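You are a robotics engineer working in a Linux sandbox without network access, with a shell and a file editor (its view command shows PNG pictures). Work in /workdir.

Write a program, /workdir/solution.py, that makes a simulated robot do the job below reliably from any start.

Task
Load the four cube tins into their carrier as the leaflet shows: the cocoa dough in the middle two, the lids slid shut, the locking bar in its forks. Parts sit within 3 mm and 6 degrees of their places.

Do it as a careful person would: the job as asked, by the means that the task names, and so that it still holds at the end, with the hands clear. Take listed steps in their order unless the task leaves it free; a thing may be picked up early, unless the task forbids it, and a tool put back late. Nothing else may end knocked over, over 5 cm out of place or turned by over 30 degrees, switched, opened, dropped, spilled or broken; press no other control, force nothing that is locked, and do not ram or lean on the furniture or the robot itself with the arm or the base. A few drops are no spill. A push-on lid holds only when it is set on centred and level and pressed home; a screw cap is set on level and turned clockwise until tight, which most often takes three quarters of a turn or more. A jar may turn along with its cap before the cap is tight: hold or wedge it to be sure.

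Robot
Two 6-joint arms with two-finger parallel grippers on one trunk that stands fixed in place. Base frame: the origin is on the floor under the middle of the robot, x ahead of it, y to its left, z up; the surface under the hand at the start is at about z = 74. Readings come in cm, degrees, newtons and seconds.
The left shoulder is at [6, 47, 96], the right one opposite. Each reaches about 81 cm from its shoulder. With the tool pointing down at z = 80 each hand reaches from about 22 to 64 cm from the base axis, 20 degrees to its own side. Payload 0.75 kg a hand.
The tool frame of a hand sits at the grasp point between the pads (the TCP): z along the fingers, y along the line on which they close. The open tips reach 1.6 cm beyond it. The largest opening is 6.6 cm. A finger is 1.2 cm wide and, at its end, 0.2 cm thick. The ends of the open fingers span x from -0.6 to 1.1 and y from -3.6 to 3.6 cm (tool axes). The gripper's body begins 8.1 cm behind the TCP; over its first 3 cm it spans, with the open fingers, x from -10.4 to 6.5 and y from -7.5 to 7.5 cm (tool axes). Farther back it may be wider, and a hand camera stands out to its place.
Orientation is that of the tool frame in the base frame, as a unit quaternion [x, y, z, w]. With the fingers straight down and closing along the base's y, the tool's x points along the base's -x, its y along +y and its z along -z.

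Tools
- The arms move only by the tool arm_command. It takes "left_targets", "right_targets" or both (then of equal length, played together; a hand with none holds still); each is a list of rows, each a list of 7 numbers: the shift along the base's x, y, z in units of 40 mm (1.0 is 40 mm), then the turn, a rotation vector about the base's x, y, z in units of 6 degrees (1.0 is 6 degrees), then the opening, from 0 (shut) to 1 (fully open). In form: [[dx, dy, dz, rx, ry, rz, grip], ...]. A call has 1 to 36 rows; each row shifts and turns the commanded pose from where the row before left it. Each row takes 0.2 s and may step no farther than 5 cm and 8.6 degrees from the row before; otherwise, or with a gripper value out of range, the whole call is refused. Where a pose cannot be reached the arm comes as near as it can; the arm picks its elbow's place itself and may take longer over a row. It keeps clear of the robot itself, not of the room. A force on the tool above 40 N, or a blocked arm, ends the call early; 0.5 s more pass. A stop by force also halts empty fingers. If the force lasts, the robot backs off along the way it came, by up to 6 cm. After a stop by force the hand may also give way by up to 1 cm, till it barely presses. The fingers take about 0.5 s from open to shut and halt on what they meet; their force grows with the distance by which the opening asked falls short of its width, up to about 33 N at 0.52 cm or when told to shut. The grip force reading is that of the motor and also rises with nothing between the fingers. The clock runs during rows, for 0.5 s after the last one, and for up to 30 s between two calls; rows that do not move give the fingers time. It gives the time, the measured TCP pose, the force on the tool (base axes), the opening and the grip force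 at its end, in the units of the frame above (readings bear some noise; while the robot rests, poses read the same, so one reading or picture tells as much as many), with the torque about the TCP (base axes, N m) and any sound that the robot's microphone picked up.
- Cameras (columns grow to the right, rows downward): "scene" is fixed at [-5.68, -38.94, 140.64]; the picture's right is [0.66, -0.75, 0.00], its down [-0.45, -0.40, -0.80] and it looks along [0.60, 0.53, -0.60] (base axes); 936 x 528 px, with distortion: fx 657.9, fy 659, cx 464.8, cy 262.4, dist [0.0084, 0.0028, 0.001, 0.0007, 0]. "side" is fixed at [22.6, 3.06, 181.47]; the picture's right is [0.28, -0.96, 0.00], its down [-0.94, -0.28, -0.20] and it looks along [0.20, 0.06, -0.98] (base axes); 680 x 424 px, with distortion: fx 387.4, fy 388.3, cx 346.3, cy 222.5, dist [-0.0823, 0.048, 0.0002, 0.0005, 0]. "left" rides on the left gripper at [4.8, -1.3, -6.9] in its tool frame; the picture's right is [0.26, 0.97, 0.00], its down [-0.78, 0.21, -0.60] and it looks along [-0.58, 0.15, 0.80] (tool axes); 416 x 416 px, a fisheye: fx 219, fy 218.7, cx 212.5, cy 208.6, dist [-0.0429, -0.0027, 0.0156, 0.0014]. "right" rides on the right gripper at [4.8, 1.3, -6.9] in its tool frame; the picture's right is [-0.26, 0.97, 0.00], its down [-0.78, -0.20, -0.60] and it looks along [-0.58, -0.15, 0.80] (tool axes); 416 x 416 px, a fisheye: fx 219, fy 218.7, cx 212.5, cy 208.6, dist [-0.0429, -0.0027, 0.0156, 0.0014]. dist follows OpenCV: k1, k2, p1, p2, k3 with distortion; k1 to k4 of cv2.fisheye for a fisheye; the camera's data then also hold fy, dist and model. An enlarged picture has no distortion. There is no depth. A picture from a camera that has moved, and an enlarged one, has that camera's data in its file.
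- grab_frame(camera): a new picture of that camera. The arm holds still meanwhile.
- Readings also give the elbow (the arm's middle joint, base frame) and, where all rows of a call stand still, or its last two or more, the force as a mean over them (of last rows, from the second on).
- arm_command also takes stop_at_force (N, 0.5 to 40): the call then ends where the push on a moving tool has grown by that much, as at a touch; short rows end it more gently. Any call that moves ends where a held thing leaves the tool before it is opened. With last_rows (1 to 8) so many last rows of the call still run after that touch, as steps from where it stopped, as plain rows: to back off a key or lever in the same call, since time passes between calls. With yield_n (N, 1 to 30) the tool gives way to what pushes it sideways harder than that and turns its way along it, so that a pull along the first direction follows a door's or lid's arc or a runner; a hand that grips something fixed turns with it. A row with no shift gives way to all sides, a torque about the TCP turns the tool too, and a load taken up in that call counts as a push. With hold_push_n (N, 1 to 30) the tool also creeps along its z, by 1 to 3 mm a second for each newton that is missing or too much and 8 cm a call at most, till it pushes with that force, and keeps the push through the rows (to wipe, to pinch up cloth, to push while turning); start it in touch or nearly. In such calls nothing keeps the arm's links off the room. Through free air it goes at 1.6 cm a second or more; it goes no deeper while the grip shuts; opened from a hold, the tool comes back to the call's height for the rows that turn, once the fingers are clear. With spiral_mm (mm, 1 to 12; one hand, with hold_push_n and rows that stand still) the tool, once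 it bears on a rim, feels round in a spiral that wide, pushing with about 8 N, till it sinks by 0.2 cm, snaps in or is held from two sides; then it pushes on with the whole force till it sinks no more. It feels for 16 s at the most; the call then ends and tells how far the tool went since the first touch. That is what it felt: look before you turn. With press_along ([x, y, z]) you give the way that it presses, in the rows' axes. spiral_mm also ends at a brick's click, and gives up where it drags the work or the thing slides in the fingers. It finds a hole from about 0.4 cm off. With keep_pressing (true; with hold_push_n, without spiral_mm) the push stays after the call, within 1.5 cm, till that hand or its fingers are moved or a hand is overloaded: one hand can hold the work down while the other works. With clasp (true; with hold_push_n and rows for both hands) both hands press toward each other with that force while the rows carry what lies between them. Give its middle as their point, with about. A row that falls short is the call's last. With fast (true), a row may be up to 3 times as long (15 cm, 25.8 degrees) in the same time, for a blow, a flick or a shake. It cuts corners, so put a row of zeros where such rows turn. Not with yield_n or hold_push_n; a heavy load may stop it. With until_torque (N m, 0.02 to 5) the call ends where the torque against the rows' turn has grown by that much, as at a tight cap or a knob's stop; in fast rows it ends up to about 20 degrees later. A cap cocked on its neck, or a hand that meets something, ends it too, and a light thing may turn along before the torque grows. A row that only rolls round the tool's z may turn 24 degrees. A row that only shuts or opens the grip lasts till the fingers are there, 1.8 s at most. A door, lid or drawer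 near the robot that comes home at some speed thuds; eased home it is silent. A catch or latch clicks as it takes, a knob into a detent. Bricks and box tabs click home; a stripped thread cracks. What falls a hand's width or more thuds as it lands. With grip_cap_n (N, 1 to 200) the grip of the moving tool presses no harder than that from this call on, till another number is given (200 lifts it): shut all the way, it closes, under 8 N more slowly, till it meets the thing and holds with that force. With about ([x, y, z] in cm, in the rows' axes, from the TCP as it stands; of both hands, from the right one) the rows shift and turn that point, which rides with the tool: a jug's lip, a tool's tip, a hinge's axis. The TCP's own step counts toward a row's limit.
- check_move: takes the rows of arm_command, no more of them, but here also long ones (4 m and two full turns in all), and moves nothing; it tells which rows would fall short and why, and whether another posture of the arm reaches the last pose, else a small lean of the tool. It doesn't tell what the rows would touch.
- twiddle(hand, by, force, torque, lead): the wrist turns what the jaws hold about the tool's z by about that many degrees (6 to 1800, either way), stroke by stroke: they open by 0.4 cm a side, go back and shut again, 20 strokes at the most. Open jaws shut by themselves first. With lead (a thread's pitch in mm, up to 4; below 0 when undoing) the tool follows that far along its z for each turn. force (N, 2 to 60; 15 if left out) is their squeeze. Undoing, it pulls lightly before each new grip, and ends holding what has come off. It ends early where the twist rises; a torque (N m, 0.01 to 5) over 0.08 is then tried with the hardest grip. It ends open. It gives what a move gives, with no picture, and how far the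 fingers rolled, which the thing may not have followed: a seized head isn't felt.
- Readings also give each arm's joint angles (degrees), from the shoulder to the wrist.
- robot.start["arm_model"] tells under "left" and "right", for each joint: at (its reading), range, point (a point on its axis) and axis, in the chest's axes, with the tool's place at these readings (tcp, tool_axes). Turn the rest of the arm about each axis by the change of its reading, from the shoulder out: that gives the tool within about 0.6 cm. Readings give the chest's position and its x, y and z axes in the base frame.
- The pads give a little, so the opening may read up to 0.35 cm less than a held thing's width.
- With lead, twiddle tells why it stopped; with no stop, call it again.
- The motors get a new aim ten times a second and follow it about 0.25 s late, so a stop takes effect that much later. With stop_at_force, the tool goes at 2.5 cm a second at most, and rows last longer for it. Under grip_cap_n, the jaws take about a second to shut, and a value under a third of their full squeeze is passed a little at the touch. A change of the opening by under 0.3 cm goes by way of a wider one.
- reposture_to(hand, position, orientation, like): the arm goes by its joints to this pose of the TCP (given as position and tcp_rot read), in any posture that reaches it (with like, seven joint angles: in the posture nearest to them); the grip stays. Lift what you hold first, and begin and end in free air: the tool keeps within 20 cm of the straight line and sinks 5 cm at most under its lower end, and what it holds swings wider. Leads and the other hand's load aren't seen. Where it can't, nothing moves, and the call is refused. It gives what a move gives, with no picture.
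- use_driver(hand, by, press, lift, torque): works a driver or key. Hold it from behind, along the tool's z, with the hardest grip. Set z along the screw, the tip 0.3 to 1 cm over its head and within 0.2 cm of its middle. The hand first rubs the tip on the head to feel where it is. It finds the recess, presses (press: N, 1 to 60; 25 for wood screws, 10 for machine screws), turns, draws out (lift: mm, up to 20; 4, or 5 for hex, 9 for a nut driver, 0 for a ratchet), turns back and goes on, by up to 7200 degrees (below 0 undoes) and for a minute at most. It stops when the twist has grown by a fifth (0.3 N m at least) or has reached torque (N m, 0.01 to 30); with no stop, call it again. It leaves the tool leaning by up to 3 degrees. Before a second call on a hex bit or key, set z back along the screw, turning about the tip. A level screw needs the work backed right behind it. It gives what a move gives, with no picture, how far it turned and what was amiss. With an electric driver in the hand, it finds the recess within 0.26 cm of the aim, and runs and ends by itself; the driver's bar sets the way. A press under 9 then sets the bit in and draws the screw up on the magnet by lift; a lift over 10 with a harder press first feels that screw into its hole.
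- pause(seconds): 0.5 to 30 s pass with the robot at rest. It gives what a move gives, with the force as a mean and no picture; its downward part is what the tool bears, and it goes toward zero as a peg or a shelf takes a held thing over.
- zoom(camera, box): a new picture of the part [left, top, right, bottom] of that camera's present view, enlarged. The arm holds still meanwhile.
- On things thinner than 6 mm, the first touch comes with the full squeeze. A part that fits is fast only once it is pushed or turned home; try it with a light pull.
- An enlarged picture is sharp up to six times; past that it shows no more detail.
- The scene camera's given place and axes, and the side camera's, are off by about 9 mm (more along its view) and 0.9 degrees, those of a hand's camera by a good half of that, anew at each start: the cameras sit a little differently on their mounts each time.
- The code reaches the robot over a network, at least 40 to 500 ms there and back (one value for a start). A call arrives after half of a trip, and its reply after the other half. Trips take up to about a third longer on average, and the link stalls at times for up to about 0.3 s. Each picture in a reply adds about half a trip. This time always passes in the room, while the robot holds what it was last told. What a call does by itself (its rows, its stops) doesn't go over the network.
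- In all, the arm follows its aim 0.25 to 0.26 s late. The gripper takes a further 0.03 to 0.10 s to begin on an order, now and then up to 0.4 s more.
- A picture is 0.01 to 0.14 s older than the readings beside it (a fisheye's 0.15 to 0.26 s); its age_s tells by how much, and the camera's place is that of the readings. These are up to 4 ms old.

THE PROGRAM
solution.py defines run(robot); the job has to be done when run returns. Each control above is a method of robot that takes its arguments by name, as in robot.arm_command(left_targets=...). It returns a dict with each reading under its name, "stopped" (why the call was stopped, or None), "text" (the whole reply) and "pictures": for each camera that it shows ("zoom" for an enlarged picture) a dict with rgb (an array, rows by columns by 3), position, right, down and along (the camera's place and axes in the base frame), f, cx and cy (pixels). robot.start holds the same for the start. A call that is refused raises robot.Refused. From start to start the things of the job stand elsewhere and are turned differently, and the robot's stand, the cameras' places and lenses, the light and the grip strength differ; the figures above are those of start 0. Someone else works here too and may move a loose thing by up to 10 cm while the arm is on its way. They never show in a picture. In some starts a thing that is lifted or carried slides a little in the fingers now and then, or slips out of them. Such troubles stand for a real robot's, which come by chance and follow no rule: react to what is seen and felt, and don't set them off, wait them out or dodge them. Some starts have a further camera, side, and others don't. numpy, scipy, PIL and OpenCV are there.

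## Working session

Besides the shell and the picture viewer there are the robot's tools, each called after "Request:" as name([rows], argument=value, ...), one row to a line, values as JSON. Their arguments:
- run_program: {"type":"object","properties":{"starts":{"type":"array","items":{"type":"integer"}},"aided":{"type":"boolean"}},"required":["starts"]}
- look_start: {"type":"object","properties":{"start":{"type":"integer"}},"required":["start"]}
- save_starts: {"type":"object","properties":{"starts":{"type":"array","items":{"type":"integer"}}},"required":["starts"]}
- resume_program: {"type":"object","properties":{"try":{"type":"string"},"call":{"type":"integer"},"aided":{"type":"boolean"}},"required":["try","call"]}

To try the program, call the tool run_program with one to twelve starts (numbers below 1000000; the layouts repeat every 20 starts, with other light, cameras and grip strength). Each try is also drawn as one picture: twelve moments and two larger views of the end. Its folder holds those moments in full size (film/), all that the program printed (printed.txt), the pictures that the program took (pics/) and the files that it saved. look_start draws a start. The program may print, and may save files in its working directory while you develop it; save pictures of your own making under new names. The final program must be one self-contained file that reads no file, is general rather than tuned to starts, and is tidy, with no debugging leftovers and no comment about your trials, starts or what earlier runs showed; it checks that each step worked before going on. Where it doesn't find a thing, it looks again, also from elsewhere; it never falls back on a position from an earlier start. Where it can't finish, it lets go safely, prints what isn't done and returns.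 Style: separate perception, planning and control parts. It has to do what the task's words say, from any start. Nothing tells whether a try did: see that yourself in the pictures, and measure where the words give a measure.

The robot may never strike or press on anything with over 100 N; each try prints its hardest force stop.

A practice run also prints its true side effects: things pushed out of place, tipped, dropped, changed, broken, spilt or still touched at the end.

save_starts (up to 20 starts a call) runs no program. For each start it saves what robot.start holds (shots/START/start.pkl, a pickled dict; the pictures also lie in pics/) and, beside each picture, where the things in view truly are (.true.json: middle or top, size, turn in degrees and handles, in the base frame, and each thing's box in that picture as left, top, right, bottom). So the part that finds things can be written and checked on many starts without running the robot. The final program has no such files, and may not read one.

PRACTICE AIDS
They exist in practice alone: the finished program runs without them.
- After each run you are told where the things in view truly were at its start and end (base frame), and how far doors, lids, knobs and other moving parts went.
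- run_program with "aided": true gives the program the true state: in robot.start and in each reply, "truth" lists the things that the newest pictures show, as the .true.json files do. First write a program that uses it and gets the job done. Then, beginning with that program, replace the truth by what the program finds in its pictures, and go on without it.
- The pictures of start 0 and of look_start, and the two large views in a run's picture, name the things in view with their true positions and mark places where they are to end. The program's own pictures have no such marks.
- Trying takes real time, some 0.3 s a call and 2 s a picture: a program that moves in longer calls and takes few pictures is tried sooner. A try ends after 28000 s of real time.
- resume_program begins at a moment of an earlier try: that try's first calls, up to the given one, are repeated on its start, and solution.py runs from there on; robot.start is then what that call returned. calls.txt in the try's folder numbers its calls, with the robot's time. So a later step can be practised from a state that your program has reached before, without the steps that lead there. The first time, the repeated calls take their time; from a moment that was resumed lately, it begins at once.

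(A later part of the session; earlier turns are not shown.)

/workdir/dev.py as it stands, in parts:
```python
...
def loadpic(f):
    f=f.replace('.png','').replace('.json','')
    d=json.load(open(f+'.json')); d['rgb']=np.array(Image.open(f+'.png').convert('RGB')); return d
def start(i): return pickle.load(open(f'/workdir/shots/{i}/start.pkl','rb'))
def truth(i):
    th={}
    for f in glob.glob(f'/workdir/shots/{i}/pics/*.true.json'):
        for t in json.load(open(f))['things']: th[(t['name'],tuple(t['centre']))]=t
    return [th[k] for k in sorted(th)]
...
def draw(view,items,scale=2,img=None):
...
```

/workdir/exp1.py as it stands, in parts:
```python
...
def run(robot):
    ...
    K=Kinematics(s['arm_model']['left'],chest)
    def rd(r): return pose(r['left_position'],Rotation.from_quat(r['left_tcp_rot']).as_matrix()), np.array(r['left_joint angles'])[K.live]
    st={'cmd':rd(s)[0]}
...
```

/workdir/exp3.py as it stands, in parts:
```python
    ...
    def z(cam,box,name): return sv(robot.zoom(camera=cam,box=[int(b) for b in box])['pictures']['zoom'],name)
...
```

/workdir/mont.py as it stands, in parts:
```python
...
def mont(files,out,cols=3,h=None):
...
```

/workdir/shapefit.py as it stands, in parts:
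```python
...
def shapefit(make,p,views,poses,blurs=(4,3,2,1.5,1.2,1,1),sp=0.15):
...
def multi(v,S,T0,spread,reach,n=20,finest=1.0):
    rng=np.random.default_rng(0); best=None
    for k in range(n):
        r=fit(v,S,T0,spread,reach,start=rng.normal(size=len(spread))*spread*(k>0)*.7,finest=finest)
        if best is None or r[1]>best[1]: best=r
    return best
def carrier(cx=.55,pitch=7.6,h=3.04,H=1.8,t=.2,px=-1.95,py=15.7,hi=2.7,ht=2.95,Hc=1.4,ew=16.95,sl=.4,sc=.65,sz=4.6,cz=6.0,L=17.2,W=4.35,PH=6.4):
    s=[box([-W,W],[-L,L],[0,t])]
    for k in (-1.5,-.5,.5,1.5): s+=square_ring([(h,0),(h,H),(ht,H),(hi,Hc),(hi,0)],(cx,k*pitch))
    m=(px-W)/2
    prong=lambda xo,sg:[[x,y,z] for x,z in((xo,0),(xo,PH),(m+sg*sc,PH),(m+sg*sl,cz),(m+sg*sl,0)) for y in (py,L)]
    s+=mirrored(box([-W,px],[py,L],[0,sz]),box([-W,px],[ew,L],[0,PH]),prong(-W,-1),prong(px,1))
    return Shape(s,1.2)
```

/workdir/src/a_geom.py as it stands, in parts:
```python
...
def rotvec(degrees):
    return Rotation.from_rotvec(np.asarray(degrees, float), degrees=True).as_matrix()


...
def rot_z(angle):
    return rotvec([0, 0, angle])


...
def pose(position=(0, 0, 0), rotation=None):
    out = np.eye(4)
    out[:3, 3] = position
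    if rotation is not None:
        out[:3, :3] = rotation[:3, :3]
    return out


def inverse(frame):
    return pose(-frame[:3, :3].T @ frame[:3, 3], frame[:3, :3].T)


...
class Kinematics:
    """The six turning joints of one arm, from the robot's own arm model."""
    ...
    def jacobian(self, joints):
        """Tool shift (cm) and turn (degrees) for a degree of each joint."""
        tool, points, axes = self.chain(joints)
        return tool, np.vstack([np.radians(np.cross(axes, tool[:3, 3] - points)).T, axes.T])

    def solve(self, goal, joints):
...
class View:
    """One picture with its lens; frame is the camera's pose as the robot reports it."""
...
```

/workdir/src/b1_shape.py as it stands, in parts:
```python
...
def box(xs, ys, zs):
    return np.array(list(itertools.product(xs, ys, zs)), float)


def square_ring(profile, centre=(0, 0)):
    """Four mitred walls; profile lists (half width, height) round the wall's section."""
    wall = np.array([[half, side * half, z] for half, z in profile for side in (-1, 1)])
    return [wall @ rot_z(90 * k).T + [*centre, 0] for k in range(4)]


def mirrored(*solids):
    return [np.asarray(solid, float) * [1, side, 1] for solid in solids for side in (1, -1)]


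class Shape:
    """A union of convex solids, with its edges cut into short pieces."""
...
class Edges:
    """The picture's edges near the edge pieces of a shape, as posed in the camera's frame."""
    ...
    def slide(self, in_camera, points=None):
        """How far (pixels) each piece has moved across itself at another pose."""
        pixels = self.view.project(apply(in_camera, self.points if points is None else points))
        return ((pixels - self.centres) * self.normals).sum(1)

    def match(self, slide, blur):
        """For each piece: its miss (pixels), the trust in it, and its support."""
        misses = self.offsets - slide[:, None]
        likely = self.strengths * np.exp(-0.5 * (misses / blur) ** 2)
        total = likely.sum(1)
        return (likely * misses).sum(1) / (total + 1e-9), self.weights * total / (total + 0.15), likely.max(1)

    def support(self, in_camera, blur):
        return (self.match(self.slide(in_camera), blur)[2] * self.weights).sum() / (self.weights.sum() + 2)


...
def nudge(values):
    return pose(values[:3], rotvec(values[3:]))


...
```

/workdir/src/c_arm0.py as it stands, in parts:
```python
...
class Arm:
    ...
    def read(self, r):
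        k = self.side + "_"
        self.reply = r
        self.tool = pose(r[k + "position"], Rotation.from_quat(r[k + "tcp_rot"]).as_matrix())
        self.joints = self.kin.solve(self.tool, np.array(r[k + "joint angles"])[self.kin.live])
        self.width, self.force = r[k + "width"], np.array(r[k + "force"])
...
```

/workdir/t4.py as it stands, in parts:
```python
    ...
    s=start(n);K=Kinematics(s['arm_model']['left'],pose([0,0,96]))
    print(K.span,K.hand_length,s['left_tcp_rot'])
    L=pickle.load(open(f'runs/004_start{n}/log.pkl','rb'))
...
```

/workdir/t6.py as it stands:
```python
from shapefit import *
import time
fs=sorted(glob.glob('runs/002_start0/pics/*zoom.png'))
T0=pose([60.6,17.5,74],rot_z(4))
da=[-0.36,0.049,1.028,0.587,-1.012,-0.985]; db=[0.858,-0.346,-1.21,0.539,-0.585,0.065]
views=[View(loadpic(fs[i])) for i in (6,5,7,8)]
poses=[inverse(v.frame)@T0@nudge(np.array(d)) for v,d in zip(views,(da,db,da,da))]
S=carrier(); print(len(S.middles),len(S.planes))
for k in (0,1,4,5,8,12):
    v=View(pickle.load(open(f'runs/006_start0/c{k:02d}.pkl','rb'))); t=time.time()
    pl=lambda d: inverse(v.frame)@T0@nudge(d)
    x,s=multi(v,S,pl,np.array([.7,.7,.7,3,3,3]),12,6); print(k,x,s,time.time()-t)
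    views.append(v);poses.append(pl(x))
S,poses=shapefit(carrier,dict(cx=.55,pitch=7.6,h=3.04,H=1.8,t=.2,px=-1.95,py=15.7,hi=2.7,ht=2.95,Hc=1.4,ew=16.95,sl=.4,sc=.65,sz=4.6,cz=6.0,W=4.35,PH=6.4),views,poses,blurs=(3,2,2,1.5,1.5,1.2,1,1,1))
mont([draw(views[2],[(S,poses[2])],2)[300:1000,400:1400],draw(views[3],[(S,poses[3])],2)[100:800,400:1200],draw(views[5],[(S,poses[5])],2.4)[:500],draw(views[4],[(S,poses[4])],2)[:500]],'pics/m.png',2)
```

View /workdir/pics/m.png

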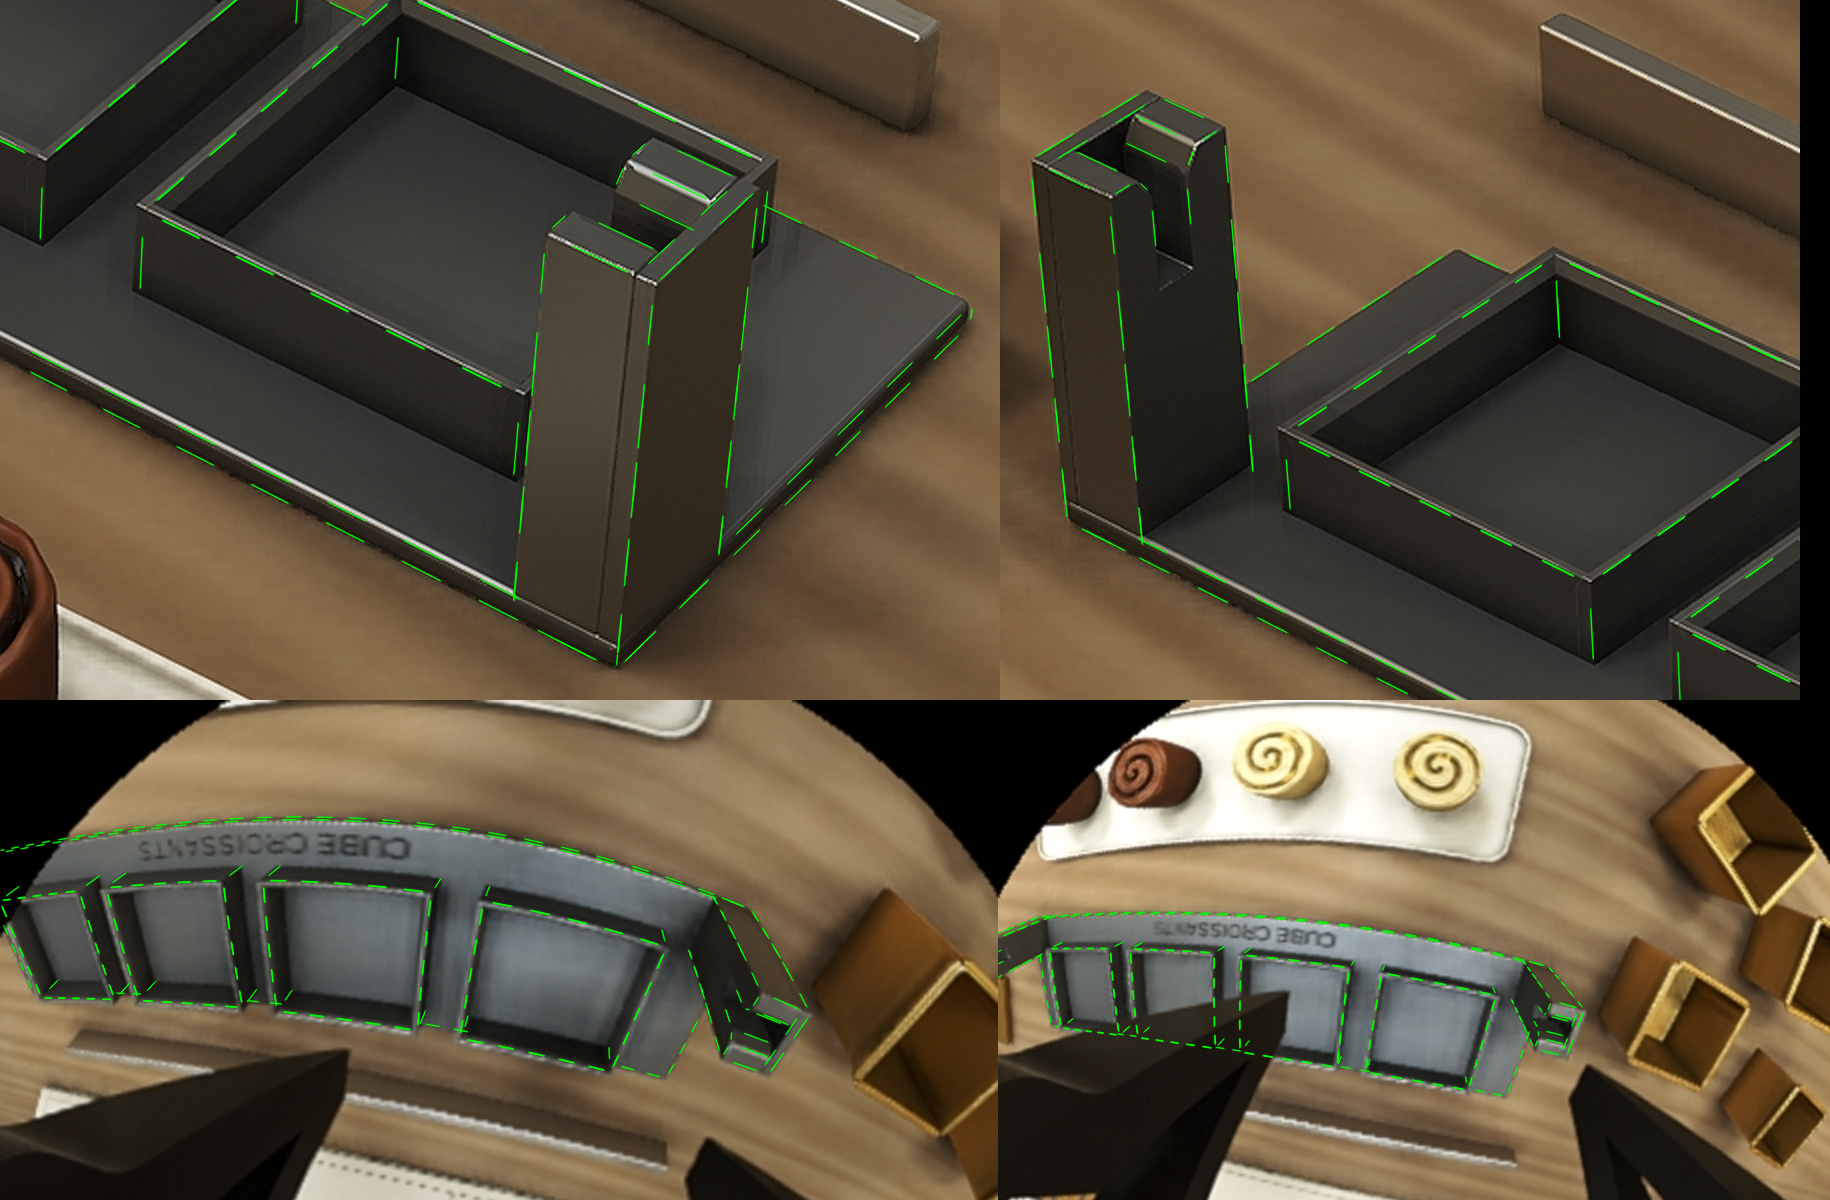

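```bash
cd /workdir; sed -i 's/square_ring(\[(h,0),(h,H),(ht,H),(hi,Hc),(hi,0)\]/square_ring([(h,t),(h,H),(hi,Hc),(hi,t)]/; s/box(\[-W,px\],\[py,L\],\[0,sz\]),box(\[-W,px\],\[ew,L\],\[0,PH\])/box([-W,px],[py,L],[t,sz]),box([-W,px],[ew,L],[sz,PH])/; s/((xo,0),(xo,PH),(m+sg\*sc,PH),(m+sg\*sl,cz),(m+sg\*sl,0))/((xo,sz),(xo,PH),(m+sg*sc,PH),(m+sg*sl,cz),(m+sg*sl,sz))/' shapefit.py
sed -i 's/t=.2,px=-1.95,py=15.7,hi=2.7,ht=2.95,Hc=1.4,ew=16.95,sl=.4,sc=.65,sz=4.6/t=.3,px=-1.95,py=15.7,hi=2.75,Hc=1.4,ew=16.95,sl=.4,sc=.65,sz=4.2/' t6.py; python3 t6.py; cp pics/m.png pics/m2.png
cat >> shapefit.py <<'E'
def tin(b=2.55,w=2.75,r=2.95,H=5.4,rh=.3,th=.1,fl=.15):
    s=square_ring([(b,0),(w,H),(w-th,H),(b-th,0)])+[box([-b+th,b-th],[-b+th,b-th],[0,fl])]
    strip=np.array([[x,y*sg,z] for x,y in((w-.02,w),(r-.1,w),(r,w-.25)) for sg in(1,-1) for z in(H-rh,H)])
    return Shape(s+[strip@rot_z(90*k).T for k in range(4)],.8)
def lid(W=3.3,L=3.15,H=.85,pt=.2,nose=.6,tw=1.4,tt=.24,TH=2.7,ch=.4,tb=0.0,sw=2.72):
    pl=[[x,y,z] for x,z in((-L,H),(L,H),(L,H-.04),(L-.35,H-pt),(-L,H-pt)) for y in(-W,W)]
    tab=[[x,y*sg,z] for x in(-L+tb,-L+tb+tt) for y,z in((tw,H),(tw,TH-ch),(tw-ch,TH)) for sg in(1,-1)]
    return Shape([np.array(pl),np.array(tab),box([-L,-L+.24],[-sw,sw],[0,H-pt])]+mirrored(box([-L,L-nose],[W-.24,W],[0,H-pt])),.8)
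E
cat > t7.py <<'E'
from shapefit import *
fs=sorted(glob.glob('runs/002_start0/pics/*zoom.png'))
T0=pose([60.6,17.5,74],rot_z(4))
da=np.array([-0.36,0.049,1.028,0.587,-1.012,-0.985])
C=T0@nudge(da)@inverse(T0)
S=tin(); views=[];poses=[]
def add(v,T,sp,reach):
    pl=lambda d: inverse(v.frame)@T@nudge(d)
    x,s=multi(v,S,pl,np.array(sp),reach,40); print(x,s); views.append(v);poses.append(pl(x))
for k in range(4): add(View(pickle.load(open(f'runs/006_start0/t{k}a.pkl','rb'))),pose([43.7,40.1,74],rot_z(-24)),[.7,.7,.7,3,3,3],16)
for P,y in(([43.7,40.1,74],-24),([54.4,40.8,74],-2),([57.3,54,74],-8)): add(View(loadpic(fs[9])),C@pose(P,rot_z(y)),[.5,.5,.5,1,1,2],16)
S,poses=shapefit(tin,dict(b=2.55,w=2.75,r=2.95,rh=.3,th=.1,fl=.15),views,poses,blurs=(3,2,2,1.5,1.5,1.2,1,1,1))
ims=[draw(views[k],[(S,poses[k])],2)[120:760,150:750] for k in (0,1,2)]
S=lid(); views=[];poses=[]
for P,y in(([42.2,-5.7,74],-20),([40.8,-15.8,74],-23),([53.2,-9.7,74],23)): add(View(loadpic(fs[10])),C@pose(P,rot_z(y)),[.5,.5,.5,1,1,2],16)
add(View(pickle.load(open(f'runs/005_start0/r1.pkl','rb'))),pose([42.2,-5.7,74],rot_z(-20)),[.7,.7,.7,3,3,3],16)
def pnp(f,P,U):
    v=View(pickle.load(open(f,'rb')))
    Kc=np.array([[v.focal[0],0,v.centre[0]],[0,v.focal[1],v.centre[1]],[0,0,1]])
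    ok,r,t=cv2.solvePnP(np.array(P,float),np.array(U,float),Kc,None,flags=cv2.SOLVEPNP_SQPNP)
    add(v,v.frame@pose(t.ravel(),cv2.Rodrigues(r)[0]),[.3,.3,.3,1,1,1],6)
pnp('runs/005_start0/u1.pkl',[[-3.15,3.3,0],[-3.15,-3.3,0],[3.15,-3.3,.85],[-3.15,1,2.7],[-3.15,-1,2.7],[-3.15,3.3,.85]],np.array([[32,331],[866,434],[886,154],[358,34],[612,60],[43,232]])/2+[190,110])
pnp('runs/005_start0/u3.pkl',[[3.15,3.3,.85],[-3.15,3.3,0],[-3.15,-3.3,0],[-3.15,3.3,.85],[2.55,3.3,0],[3.15,-3.3,.85]],np.array([[38,178],[866,395],[930,370],[877,285],[106,295],[180,174]])/2+[130,90])
S,poses=shapefit(lid,dict(L=3.15,H=.85,nose=.6,tw=1.4,tt=.24,TH=2.7,ch=.4),views,poses,blurs=(3,2,2,1.5,1.5,1.2,1,1,1))
ims+=[draw(views[3],[(S,poses[3])],2)[200:700,150:750],draw(views[5],[(S,poses[5])],2)[150:650,250:1250]]
mont(ims,'pics/m.png',3)
E
python3 t7.py
```

```text
596 154
0 [-0.467  0.305  0.197  0.721 -0.75  -0.787] 0.5968481577471461 0.15013647079467773
1 [-0.408  0.333 -0.138  0.981 -0.684 -0.675] 0.6271052592935809 0.1348729133605957
4 [-0.429  0.401  0.018  1.083 -0.9   -0.631] 0.6355470054307127 0.14902997016906738
5 [-0.105  0.696  0.22   1.586 -1.001 -0.041] 0.6383716487535253 0.14525318145751953
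8 [-0.114  0.408  0.383  0.96  -1.512 -0.681] 0.6646853668258117 0.13311982154846191
12 [-0.328  0.774 -0.293  0.945 -0.674 -0.99 ] 0.5004437971161436 0.12942194938659668
{'cx': 0.503, 'pitch': 7.596, 'h': 2.967, 'H': 1.804, 't': 0.335, 'px': -1.964, 'py': 15.631, 'hi': 2.879, 'Hc': 1.61, 'ew': 16.92, 'sl': 0.355, 'sc': 0.62, 'sz': 4.29, 'cz': 6.011, 'W': 4.293, 'PH': 6.356} [0.84 0.74 0.76 0.81 0.71 0.77 0.78 0.77 0.78 0.63]
[ 0.08  -0.397 -0.062 -0.248 -0.085 -1.244] 0.6791591880373699
[-0.68  -0.311 -0.105 -0.707  2.539 -0.843] 0.6596716654682762
[-0.485  0.342  0.113  0.726  0.352  0.025] 0.657416802676334
[-0.696  0.198  0.124  1.476  1.175 -0.026] 0.773962497853847
[-0.263 -0.151 -0.049 -1.566  0.918  0.861] 0.6803586566957601
[-0.365 -0.064  0.006 -0.761  1.136 -0.03 ] 0.6175882346854115
[-0.34  -0.071 -0.007 -0.768  0.694 -1.119] 0.580508163541592
{'b': 2.648, 'w': 2.633, 'r': 2.943, 'rh': 0.042, 'th': 0.018, 'fl': -0.014} [0.65 0.81 0.78 0.84 0.82 0.81 0.79]
[ 0.205  0.031 -0.156 -0.277  0.385  0.375] 0.8068861091196362
[ 0.175 -0.022 -0.107 -0.239  0.407  0.688] 0.8060243403114842
[ 0.245 -0.079 -0.251  0.474  0.237  0.15 ] 0.7866049571470396
[ 0.8   -0.155  0.219 -3.478 -1.891  4.364] 0.731764816793015
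[ 0.152  0.008  0.001  0.259 -0.974 -0.163] 0.6183892396957549
[ 0.026 -0.054 -0.005  0.037 -0.045 -0.201] 0.7116700066233137
{'L': 3.17, 'H': 0.82, 'nose': 0.617, 'tw': 1.396, 'tt': 0.266, 'TH': 2.724, 'ch': 0.429} [0.82 0.82 0.79 0.75 0.63 0.77]
```

View /workdir/pics/m.png

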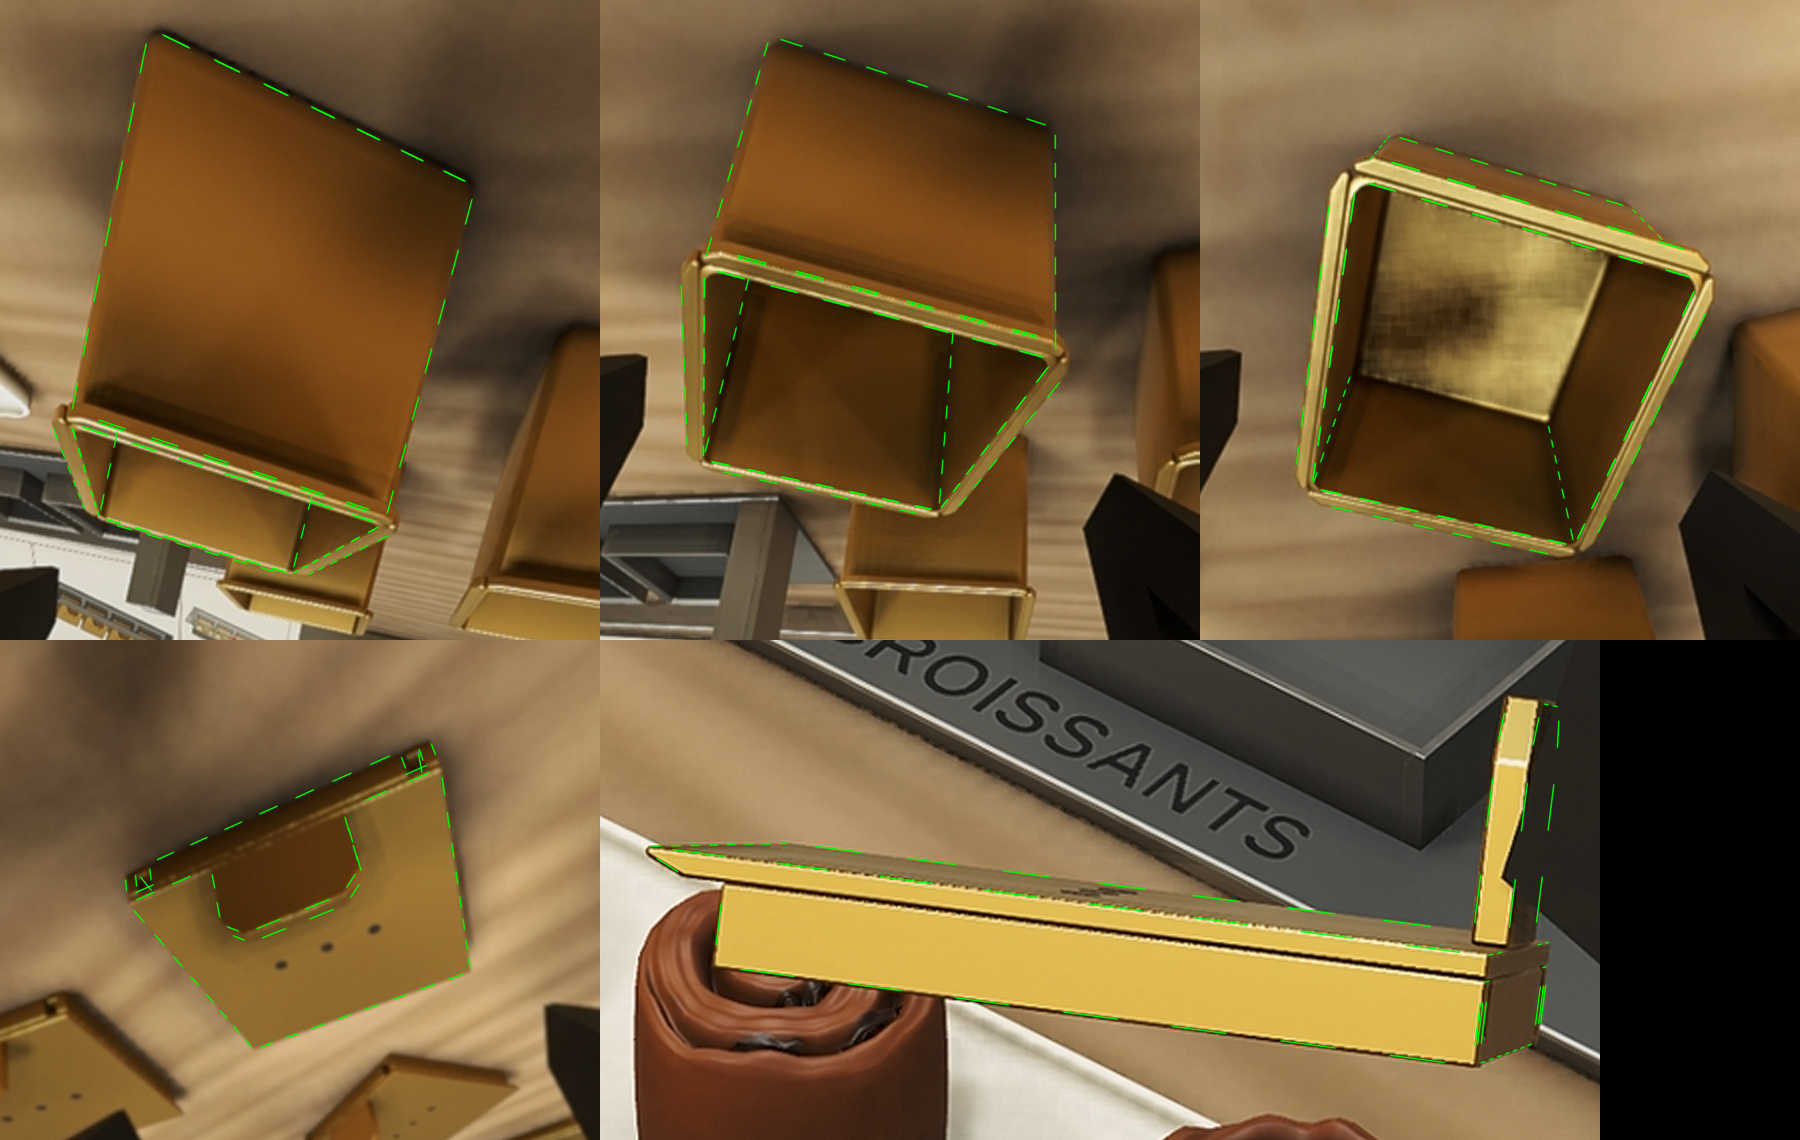

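```bash
cd /workdir; cat > t8.py <<'E'
from shapefit import *
def finger(side,xa=-.35,xb=.85,t=.2,y0=0,x1=2.0,y1=0,x2=2.0,y2=1.6,x3=-1.5,y3=0,x4=-1.4,y4=.9,zt=1.6):
    P=np.array([[xa,y0,zt],[xb,y0,zt],[xa,y0+t,zt],[xb,y0+t,zt],[x1,y1,-2],[x2,y2,-2],[x3,y3,-2],[x4,y4,-2]])*[1,side,1]
    return Shape([P],.4,keep=lambda m:m[:,2]>-1.2)
p=dict(xa=-.35,xb=.85,t=.2,y0=0,x1=2.0,y1=0,x2=2.0,y2=1.6,x3=-1.5,y3=0)
groups=[]
for n in (0,1,4):
    g=[]
    for o in (100,80,60,42,20):
        d=pickle.load(open(f'runs/006_start{n}/g{o:03d}z.pkl','rb')); v=View(d); g.append((v,d['wL']))
    groups.append([inverse(v.frame)@d['L'],g,np.zeros(6)])
for n in range(20):
    s=start(n)
    for h in('left','right'):
        v=View(s['pictures'][h]); T=pose(s[h+'_position'],Rotation.from_quat(s[h+'_tcp_rot']).as_matrix())
        groups.append([inverse(v.frame)@T,[(v,s[h+'_width'])],np.zeros(6)])
for h in (0,1):
    M=np.array([inverse(g[0]) for g in groups[3+h::2]]); print(M.mean(0).round(4).tolist(),M.std(0).max())
names=list(p); x=np.array([p[k] for k in names],float); n=len(x); x0=x.copy()
sp=np.array([.35,.35,.35,.4,.4,.4])
for blur in (12,12,10,10,8,8,6,6,5,5,4,4,3,3,2,2,1.5,1.5,1,1,1):
    N=n+6*len(groups); H=np.zeros((N,N)); g=np.zeros(N); H[:n,:n]+=np.eye(n)/.5**2; g[:n]-=(x-x0)/.5**2; sup=[]
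    for k,G in enumerate(groups):
        sl=slice(n+6*k,n+6*k+6); H[sl,sl]+=np.diag(2/sp**2); g[sl]-=2*G[2]/sp**2
    for side in(1,-1):
        S=finger(side,**dict(zip(names,x))); S.smooth[:]=True; D=[]
        for i in range(n):
            S2=finger(side,**dict(zip(names,x+0.002*np.eye(n)[i]))); d,j=cKDTree(S2.middles).query(S.middles)
            D.append(np.where(d[:,None]<0.02,S2.middles[j]-S.middles,0))
        for k,(M,vs,e) in enumerate(groups):
            for v,w in vs:
                pl=lambda e: nudge(e)@M@pose([0,side*w/2,0]); T=pl(e)
                E=Edges(v,S,T,2.5*blur); J=np.zeros((len(E.points),N))
                if blur>2:
                    old=v.tones; v.tones=np.log(cv2.GaussianBlur(np.clip(v.rgb.max(2,keepdims=True),45,70).repeat(3,2).astype(np.float32),(0,0),.7)); E=Edges(v,S,T,2.5*blur); v.tones=old
                for i in range(n): J[:,i]=E.slide(T,E.points+D[i][E.index])/0.002
                for i in range(6): J[:,n+6*k+i]=E.slide(pl(e+.01*np.eye(6)[i]))/.01
                m,t,_=E.match(np.zeros(len(J)),blur); H+=(J.T*t/blur**2)@J; g+=(J.T*t/blur**2)@m; sup.append(E.support(T,1.2))
    d=np.linalg.solve(H,g); x+=d[:n]
    for k,G in enumerate(groups): G[2]=G[2]+d[n+6*k:n+6*k+6]
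print({k:round(float(a),3) for k,a in zip(names,x)},np.array(sup).round(2))
E=np.array([g[2] for g in groups]); print(E[:13],E[3::2].mean(0),E[4::2].mean(0),E.std(0))
ims=[]
for M,vs,e in groups[:2]:
    for v,w in (vs[0],vs[3]): ims.append(draw(v,[(finger(s,**dict(zip(names,x))),nudge(e)@M@pose([0,s*w/2,0])) for s in(1,-1)],2)[200:700])
mont(ims,'pics/m.png',2)
E
python3 t8.py
```

```text
[[0.2566, -0.7757, -0.5766, 4.7632], [0.9665, 0.206, 0.153, -1.2672], [0.0001, -0.5965, 0.8026, -6.9032], [0.0, 0.0, 0.0, 1.0]] 0.033983636440021996
[[-0.2562, -0.7758, -0.5766, 4.8013], [0.9666, -0.2054, -0.1531, 1.246], [0.0003, -0.5966, 0.8025, -6.918], [0.0, 0.0, 0.0, 1.0]] 0.06121965017731744
{'xa': -0.044, 'xb': 0.919, 't': 0.217, 'y0': 0.002, 'x1': 1.969, 'y1': 0.391, 'x2': 1.651, 'y2': 1.774, 'x3': -1.327, 'y3': 0.35} [0.89 0.89 0.88 0.89 0.87 0.87 0.88 0.88 0.88 0.79 0.88 0.89 0.89 0.89 0.82 0.89 0.88 0.86 0.87 0.86 0.89 0.89 0.88 0.88 0.88 0.87 0.88 0.87 0.87 0.88 0.86 0.88 0.89 0.88 0.88 0.82 0.89 0.87 0.84
 0.87 0.88 0.86 0.88 0.87 0.86 0.85 0.88 0.86 0.86 0.88 0.86 0.88 0.88 0.88 0.83 0.83 0.8  0.85 0.81 0.75 0.78 0.83 0.84 0.84 0.76 0.86 0.85 0.8  0.83 0.81 0.88 0.86 0.88 0.88 0.87 0.89 0.88 0.88
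 0.88 0.87 0.87 0.88 0.87 0.88 0.88 0.88 0.88 0.88 0.88 0.88 0.81 0.88 0.87 0.88 0.87 0.88 0.85 0.88 0.88 0.86 0.88 0.88 0.82 0.87 0.88 0.86 0.87 0.88 0.88 0.89]
[[ 0.217 -0.043 -0.418  0.184 -0.063  0.022]
 [ 0.467 -0.171 -0.59  -0.105  0.029  0.659]
 [ 0.167  0.006  0.527 -0.341 -0.101  0.268]
 [ 0.215 -0.084 -0.449  0.04   0.036 -0.013]
 [ 0.102  0.196 -0.05  -0.104  0.082 -0.129]
 [ 0.416 -0.177 -0.6   -0.048  0.022  0.454]
 [ 0.164  0.041  0.457 -0.021  0.095 -0.275]
 [-0.088  0.055 -0.127 -0.161 -0.067  0.319]
 [-0.187 -0.074 -0.907  0.042 -0.064  0.03 ]
 [ 0.462 -0.364  0.016  0.078  0.077  0.019]
 [-0.122 -0.029  0.021 -0.041  0.021 -0.271]
 [ 0.064  0.069  0.487 -0.076 -0.033  0.156]
 [-0.192  0.359  0.388 -0.082 -0.018  0.006]] [ 0.039  0.034 -0.107 -0.003 -0.004  0.028] [ 0.038  0.057  0.037 -0.012  0.024 -0.077] [0.276 0.278 0.49  0.101 0.074 0.255]
```

View /workdir/pics/m.png

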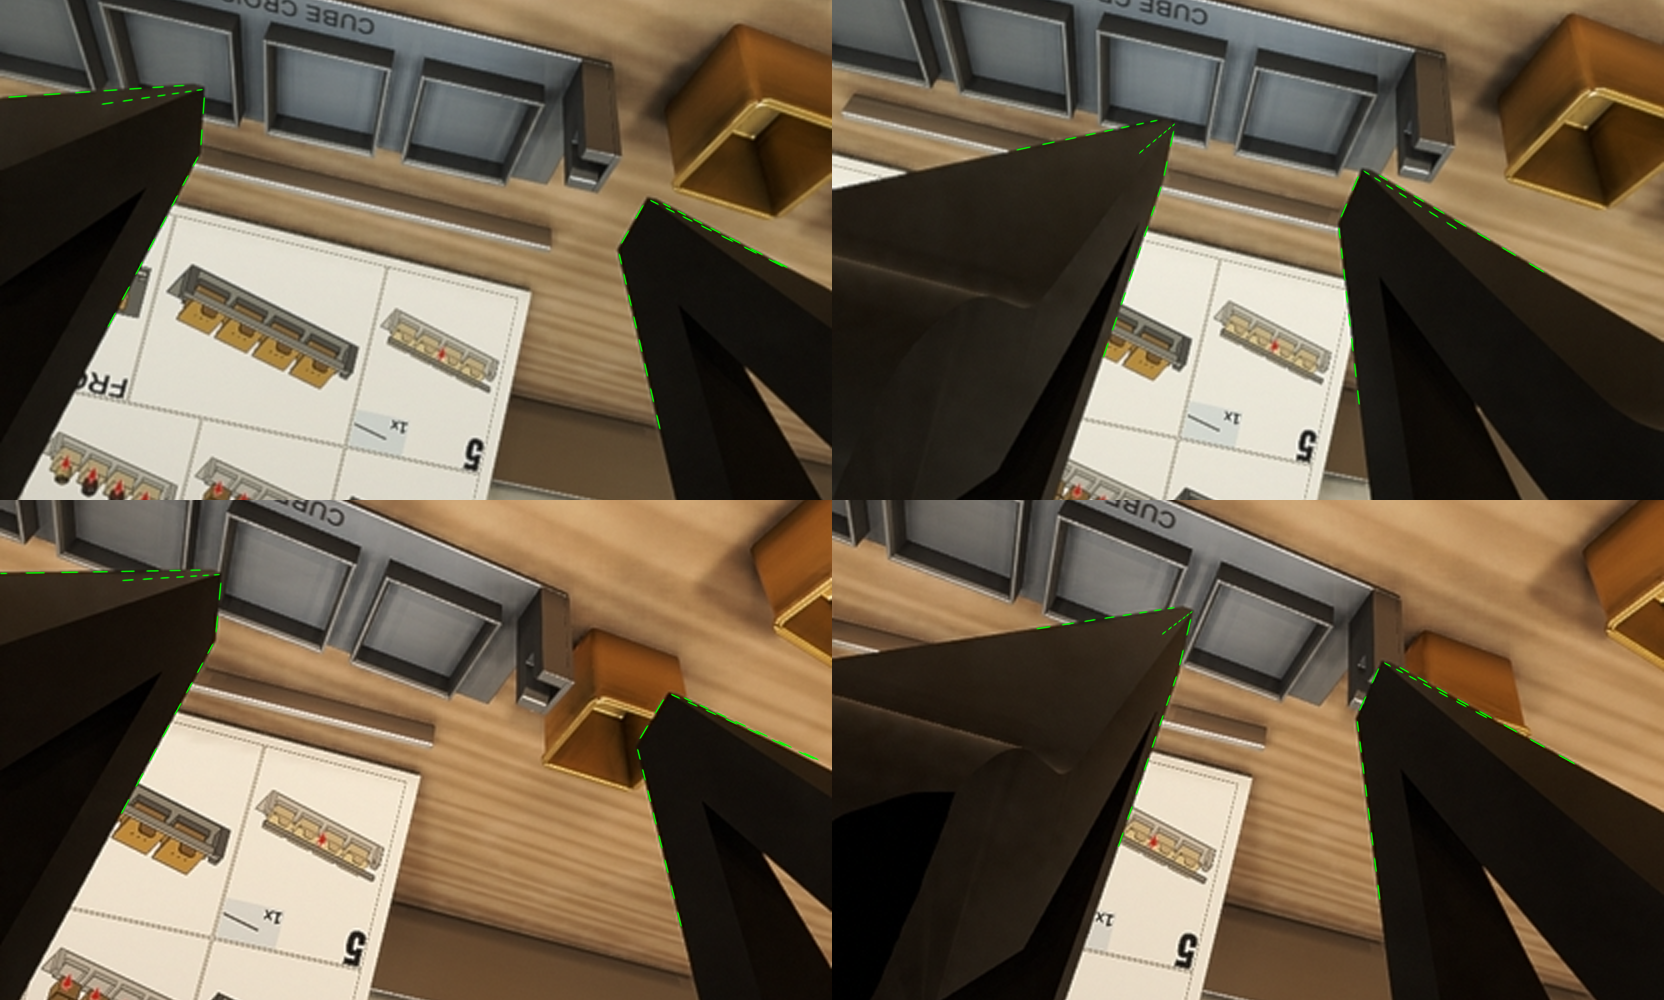

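```bash
cd /workdir; cat > src/b2_parts.py <<'E'


# ----------------------------------------------------------------------------
# The parts. Each frame has its origin under the part's middle, z up, and x the
# way that the lids slide.
# ----------------------------------------------------------------------------

TABLE_Z = 74.0
TRAY_FLOOR = 0.4
CARRIER_FLOOR = 0.3
POCKET_TOP = 1.8
POCKETS = [pose([0.5, 7.6 * k, CARRIER_FLOOR]) for k in (-1.5, -0.5, 0.5, 1.5)]
FORK_TOP = 6.4
BAR_SEAT = pose([-3.13, 0, 4.3])
BAR_HALF = 16.8
BAR_HEIGHT = 1.7
TIN_HEIGHT = 5.4
TIN_FLOOR = 0.12
RIM_HALF = 2.95
ROLL_RADIUS = 1.8
ROLL_HEIGHT = 3.9
LID_HALF = 3.17
LID_SKIRT = 0.62
LID_TOP = 0.82
TAB_HALF = 1.4
TAB_TOP = 2.72
LID_SHUT = pose([0, 0, TIN_HEIGHT - LID_SKIRT])


def carrier_solids():
    floor, seat, slot = CARRIER_FLOOR, BAR_SEAT[2, 3], BAR_SEAT[0, 3]
    solids = [box([-4.3, 4.3], [-17.2, 17.2], [0, floor])]
    for pocket in POCKETS:
        solids += square_ring([(3.03, floor), (2.98, POCKET_TOP), (2.84, 1.55), (2.82, floor)], pocket[:2, 3])
    prongs = [[[slot + side * x, y, z] for y in (15.62, 17.2)
               for x, z in ((1.17, seat), (1.17, FORK_TOP), (0.62, FORK_TOP), (0.36, 6.0), (0.36, seat))]
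              for side in (1, -1)]
    return solids + mirrored(box([-4.3, -1.96], [15.62, 17.2], [floor, seat]),
                             box([-4.3, -1.96], [16.92, 17.2], [seat, FORK_TOP]), *prongs)


def tin_solids():
    wall = [[x, side * y, z] for x, y in ((2.6, 2.6), (2.7, 2.6)) for side in (1, -1) for z in (TIN_FLOOR, TIN_HEIGHT)]
    rim = [[x, side * y, z] for x, y in ((2.6, 2.6), (2.75, 2.75), (RIM_HALF, 2.55)) for side in (1, -1)
           for z in (TIN_HEIGHT - 0.3, TIN_HEIGHT)]
    sides = [np.array(solid) @ rot_z(90 * k).T for k in range(4) for solid in (wall, rim)]
    floor = np.vstack([box([-2.7, 2.7], [-2.6, 2.6], [0.03, TIN_FLOOR]), box([-2.6, 2.6], [-2.7, 2.7], [0.03, TIN_FLOOR])])
    return sides + [floor]


def lid_solids():
    back = -LID_HALF
    plate = [[x, y, z] for y in (-3.3, 3.3) for x, z in
             ((back, LID_TOP), (LID_HALF, LID_TOP), (LID_HALF - 0.4, LID_SKIRT), (back, LID_SKIRT))]
    tab = [[x, side * y, z] for x in (back, back + 0.26) for side in (1, -1) for y, z in
           ((TAB_HALF, LID_TOP), (TAB_HALF, TAB_TOP - 0.42), (TAB_HALF - 0.42, TAB_TOP))]
    stop = box([back, back + 0.24], [-2.72, 2.72], [0, LID_SKIRT])
    return [np.array(plate), np.array(tab), stop] + mirrored(box([back, LID_HALF - 0.62], [3.06, 3.3], [0, LID_SKIRT]))


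def roll_solids():
    around = np.radians(np.arange(0, 360, 18))
    return [np.array([[r * np.cos(a), r * np.sin(a), z] for a in around
                      for r, z in ((1.62, 0.05), (ROLL_RADIUS, 0.7), (ROLL_RADIUS, 3.1), (1.62, ROLL_HEIGHT))])]


def finger_solid(side, depth):
    """A finger's wedge in the tool frame, shut, from its tip back to depth behind the grasp point."""
    tip = np.array([[-0.04, 0, 1.6], [0.92, 0, 1.6], [0.92, 0.22, 1.6], [-0.04, 0.22, 1.6]])
    root = np.array([[-1.33, 0.35, -2], [1.97, 0.39, -2], [1.65, 1.77, -2], [-1.4, 0.9, -2]])
    return np.vstack([tip, tip + (root - tip) * (depth + 1.6) / 3.6]) * [1, side, 1]


CARRIER = Shape(carrier_solids(), 1.3)
TIN = Shape(tin_solids())
LID = Shape(lid_solids())
ROLL = Shape(roll_solids(), 0.6)
BAR = Shape([box([-0.3, 0.3], [-BAR_HALF, BAR_HALF], [0, BAR_HEIGHT])], 0.9)
FINGERTIPS = {side: Shape([finger_solid(side, 2.0)], 0.4, lambda middles: middles[:, 2] > -1.2) for side in (1, -1)}
FINGERS = {side: Shape([finger_solid(side, 5.5)], 5.0) for side in (1, -1)}
E
cat > t9.py <<'E'
from shapefit import *
exec(open('src/b2_parts.py').read())
from scipy.optimize import least_squares
ME={0:[ 0.217,-0.043,-0.418,0.184,-0.063,0.022],1:[0.467,-0.171,-0.59,-0.105,0.029,0.659],4:[0.167,0.006,0.527,-0.341,-0.101,0.268]}
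for n in (1,4):
    t=[t for t in truth(n) if t['name']=='tin carrier'][0]; T0=pose([*t['centre'][:2],74],rot_z(t['yaw']+90))
    K=Kinematics(start(n)['arm_model']['left'],pose([0,0,96])); D=[]
    for k in range(16):
        d=pickle.load(open(f'runs/006_start{n}/c{k:02d}.pkl','rb')); v=View(d)
        M=nudge(np.array(ME[n]))@inverse(v.frame)@d['L']
        true=lambda e: pose(d['L'][:3,3]+e[:3],rotvec(e[3:])@d['L'][:3,:3])
        pl=lambda e: M@inverse(true(e))@T0
        x,s=multi(v,CARRIER,pl,np.array([.7,.7,.7,4,4,4]),12,40); print(k,x.round(2),round(s,2),d['qL'].round(0))
        if s>.55: D.append((d['qL'],x))
    A=np.vstack([K.jacobian(q)[1] for q,x in D]); b=np.concatenate([x for q,x in D]); w=np.tile([3,3,3,1,1,1],len(D))
    A=np.c_[A,np.tile(np.eye(6)[:,[0,1,2,5]],(len(D),1))]
    o=np.linalg.lstsq(A*w[:,None],b*w,rcond=None)[0]; print(o,(b-A@o).reshape(-1,6).std(0),b.reshape(-1,6).std(0))
E
python3 t9.py
```

```text
0 [ 0.12  0.17  0.04 -1.57  2.55  3.32] 0.71 [21. 39. 62.  0. 80. 21.]
1 [ 0.09  0.44  0.   -2.28  2.49  3.89] 0.73 [ 23.  32.  84. -12.  45.  30.]
2 [ 0.29  0.9  -0.02 -2.32  1.68  4.23] 0.71 [ 27.  26. 103. -51.  22.  70.]
3 [ 0.44  1.17  0.1  -3.12  2.41  3.88] 0.71 [ 36.  33.  92. -49.  31.  74.]
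4 [ 0.39  0.74 -0.09 -2.28  2.84  3.69] 0.71 [ 32.  40.  71. -13.  53.  38.]
5 [ 0.3   0.48  0.03 -2.19  2.95  3.14] 0.71 [ 40.  46.  62. -19.  55.  49.]
6 [ 0.56  1.14 -0.17 -2.35  2.37  4.15] 0.69 [ 44.  41.  79. -54.  38.  82.]
7 [ 0.45  1.05 -0.2  -2.5   2.29  3.49] 0.73 [ 49.  49.  62. -47.  46.  76.]
8 [ 0.29  0.88 -0.19 -2.48  2.32  3.65] 0.74 [ 46.  52.  50. -25.  59.  55.]
9 [ 0.12  1.2  -0.35 -2.78  1.78  3.17] 0.72 [ 47.  49.  54. -43.  50.  67.]
10 [ 0.36  0.47  0.13 -1.96  3.28  3.18] 0.77 [32. 33. 70. -0. 57.  2.]
11 [ 0.47  0.51  0.27 -2.43  4.64  3.02] 0.69 [ 38.  45.  58. -20.  71.  73.]
12 [-0.12  0.16  0.51 -1.46  1.23  3.21] 0.56 [ 21.  45.  59.  14.  62. -45.]
13 [ 0.01  0.07  0.53 -1.78  1.63  2.66] 0.72 [ 17.  50.  49.  20.  77. -77.]
14 [ 0.31  1.13  0.13 -2.63  2.    4.07] 0.7 [ 36.  34.  91. -48.  31.  73.]
15 [ 0.31  0.6   0.14 -2.    2.17  4.  ] 0.72 [ 23.  33.  83. -11.  46.  29.]
[-0.561  0.247  0.301  2.664  0.739  2.209  0.676  0.381  0.717 -0.078] [0.199 0.124 0.135 0.42  0.846 0.2  ] [0.179 0.373 0.234 0.419 0.767 0.45 ]
0 [ 0.31  0.08  0.12  1.91  1.18 -1.49] 0.67 [21. 38. 62.  0. 79. 21.]
1 [ 0.22 -0.01  0.06  2.1   0.6  -1.69] 0.74 [ 23.  32.  84. -11.  46.  30.]
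2 [ 0.35 -0.1   0.17  2.22  0.5  -1.11] 0.73 [ 27.  26. 103. -52.  22.  71.]
3 [ 0.37  0.02  0.11  2.16  0.26 -1.58] 0.72 [ 36.  33.  91. -47.  31.  72.]
4 [ 0.22  0.24 -0.08  2.16  0.55 -1.45] 0.75 [ 32.  40.  70. -13.  54.  38.]
5 [ 0.12  0.15 -0.18  2.01  0.32 -1.59] 0.75 [ 40.  46.  61. -20.  55.  49.]
6 [ 0.16  0.04  0.23  1.79  0.15 -1.41] 0.71 [ 44.  40.  79. -54.  38.  81.]
7 [ 0.13 -0.04  0.14  2.18 -0.08 -1.11] 0.73 [ 48.  50.  62. -47.  47.  76.]
8 [ 0.    0.16  0.04  1.88 -0.24 -1.69] 0.74 [ 46.  52.  50. -25.  59.  56.]
9 [ 0.01  0.04  0.06  2.12 -0.33 -1.11] 0.76 [ 47.  49.  54. -42.  51.  67.]
10 [ 0.36  0.11  0.07  1.92  0.74 -1.6 ] 0.73 [32. 33. 70. -0. 57.  2.]
11 [ 0.2   0.31  0.26  1.68  0.79 -1.73] 0.7 [ 38.  45.  58. -20.  71.  73.]
12 [ 0.2  -0.18  0.01  1.95  0.86 -1.76] 0.62 [ 21.  45.  59.  14.  62. -45.]
13 [-0.26 -0.1  -0.31  1.45 -1.06 -1.53] 0.71 [ 17.  50.  49.  20.  77. -77.]
14 [ 0.29  0.06  0.15  1.9   0.48 -1.5 ] 0.73 [ 36.  34.  91. -49.  31.  74.]
15 [ 0.28  0.02  0.02  2.16  0.62 -1.43] 0.74 [ 24.  33.  84. -11.  46.  30.]
[ 1.067  0.793 -0.124 -1.145  0.622 -0.867  0.728  0.611  0.752  0.538] [0.115 0.09  0.097 0.25  0.473 0.213] [0.158 0.123 0.141 0.203 0.532 0.207]
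```

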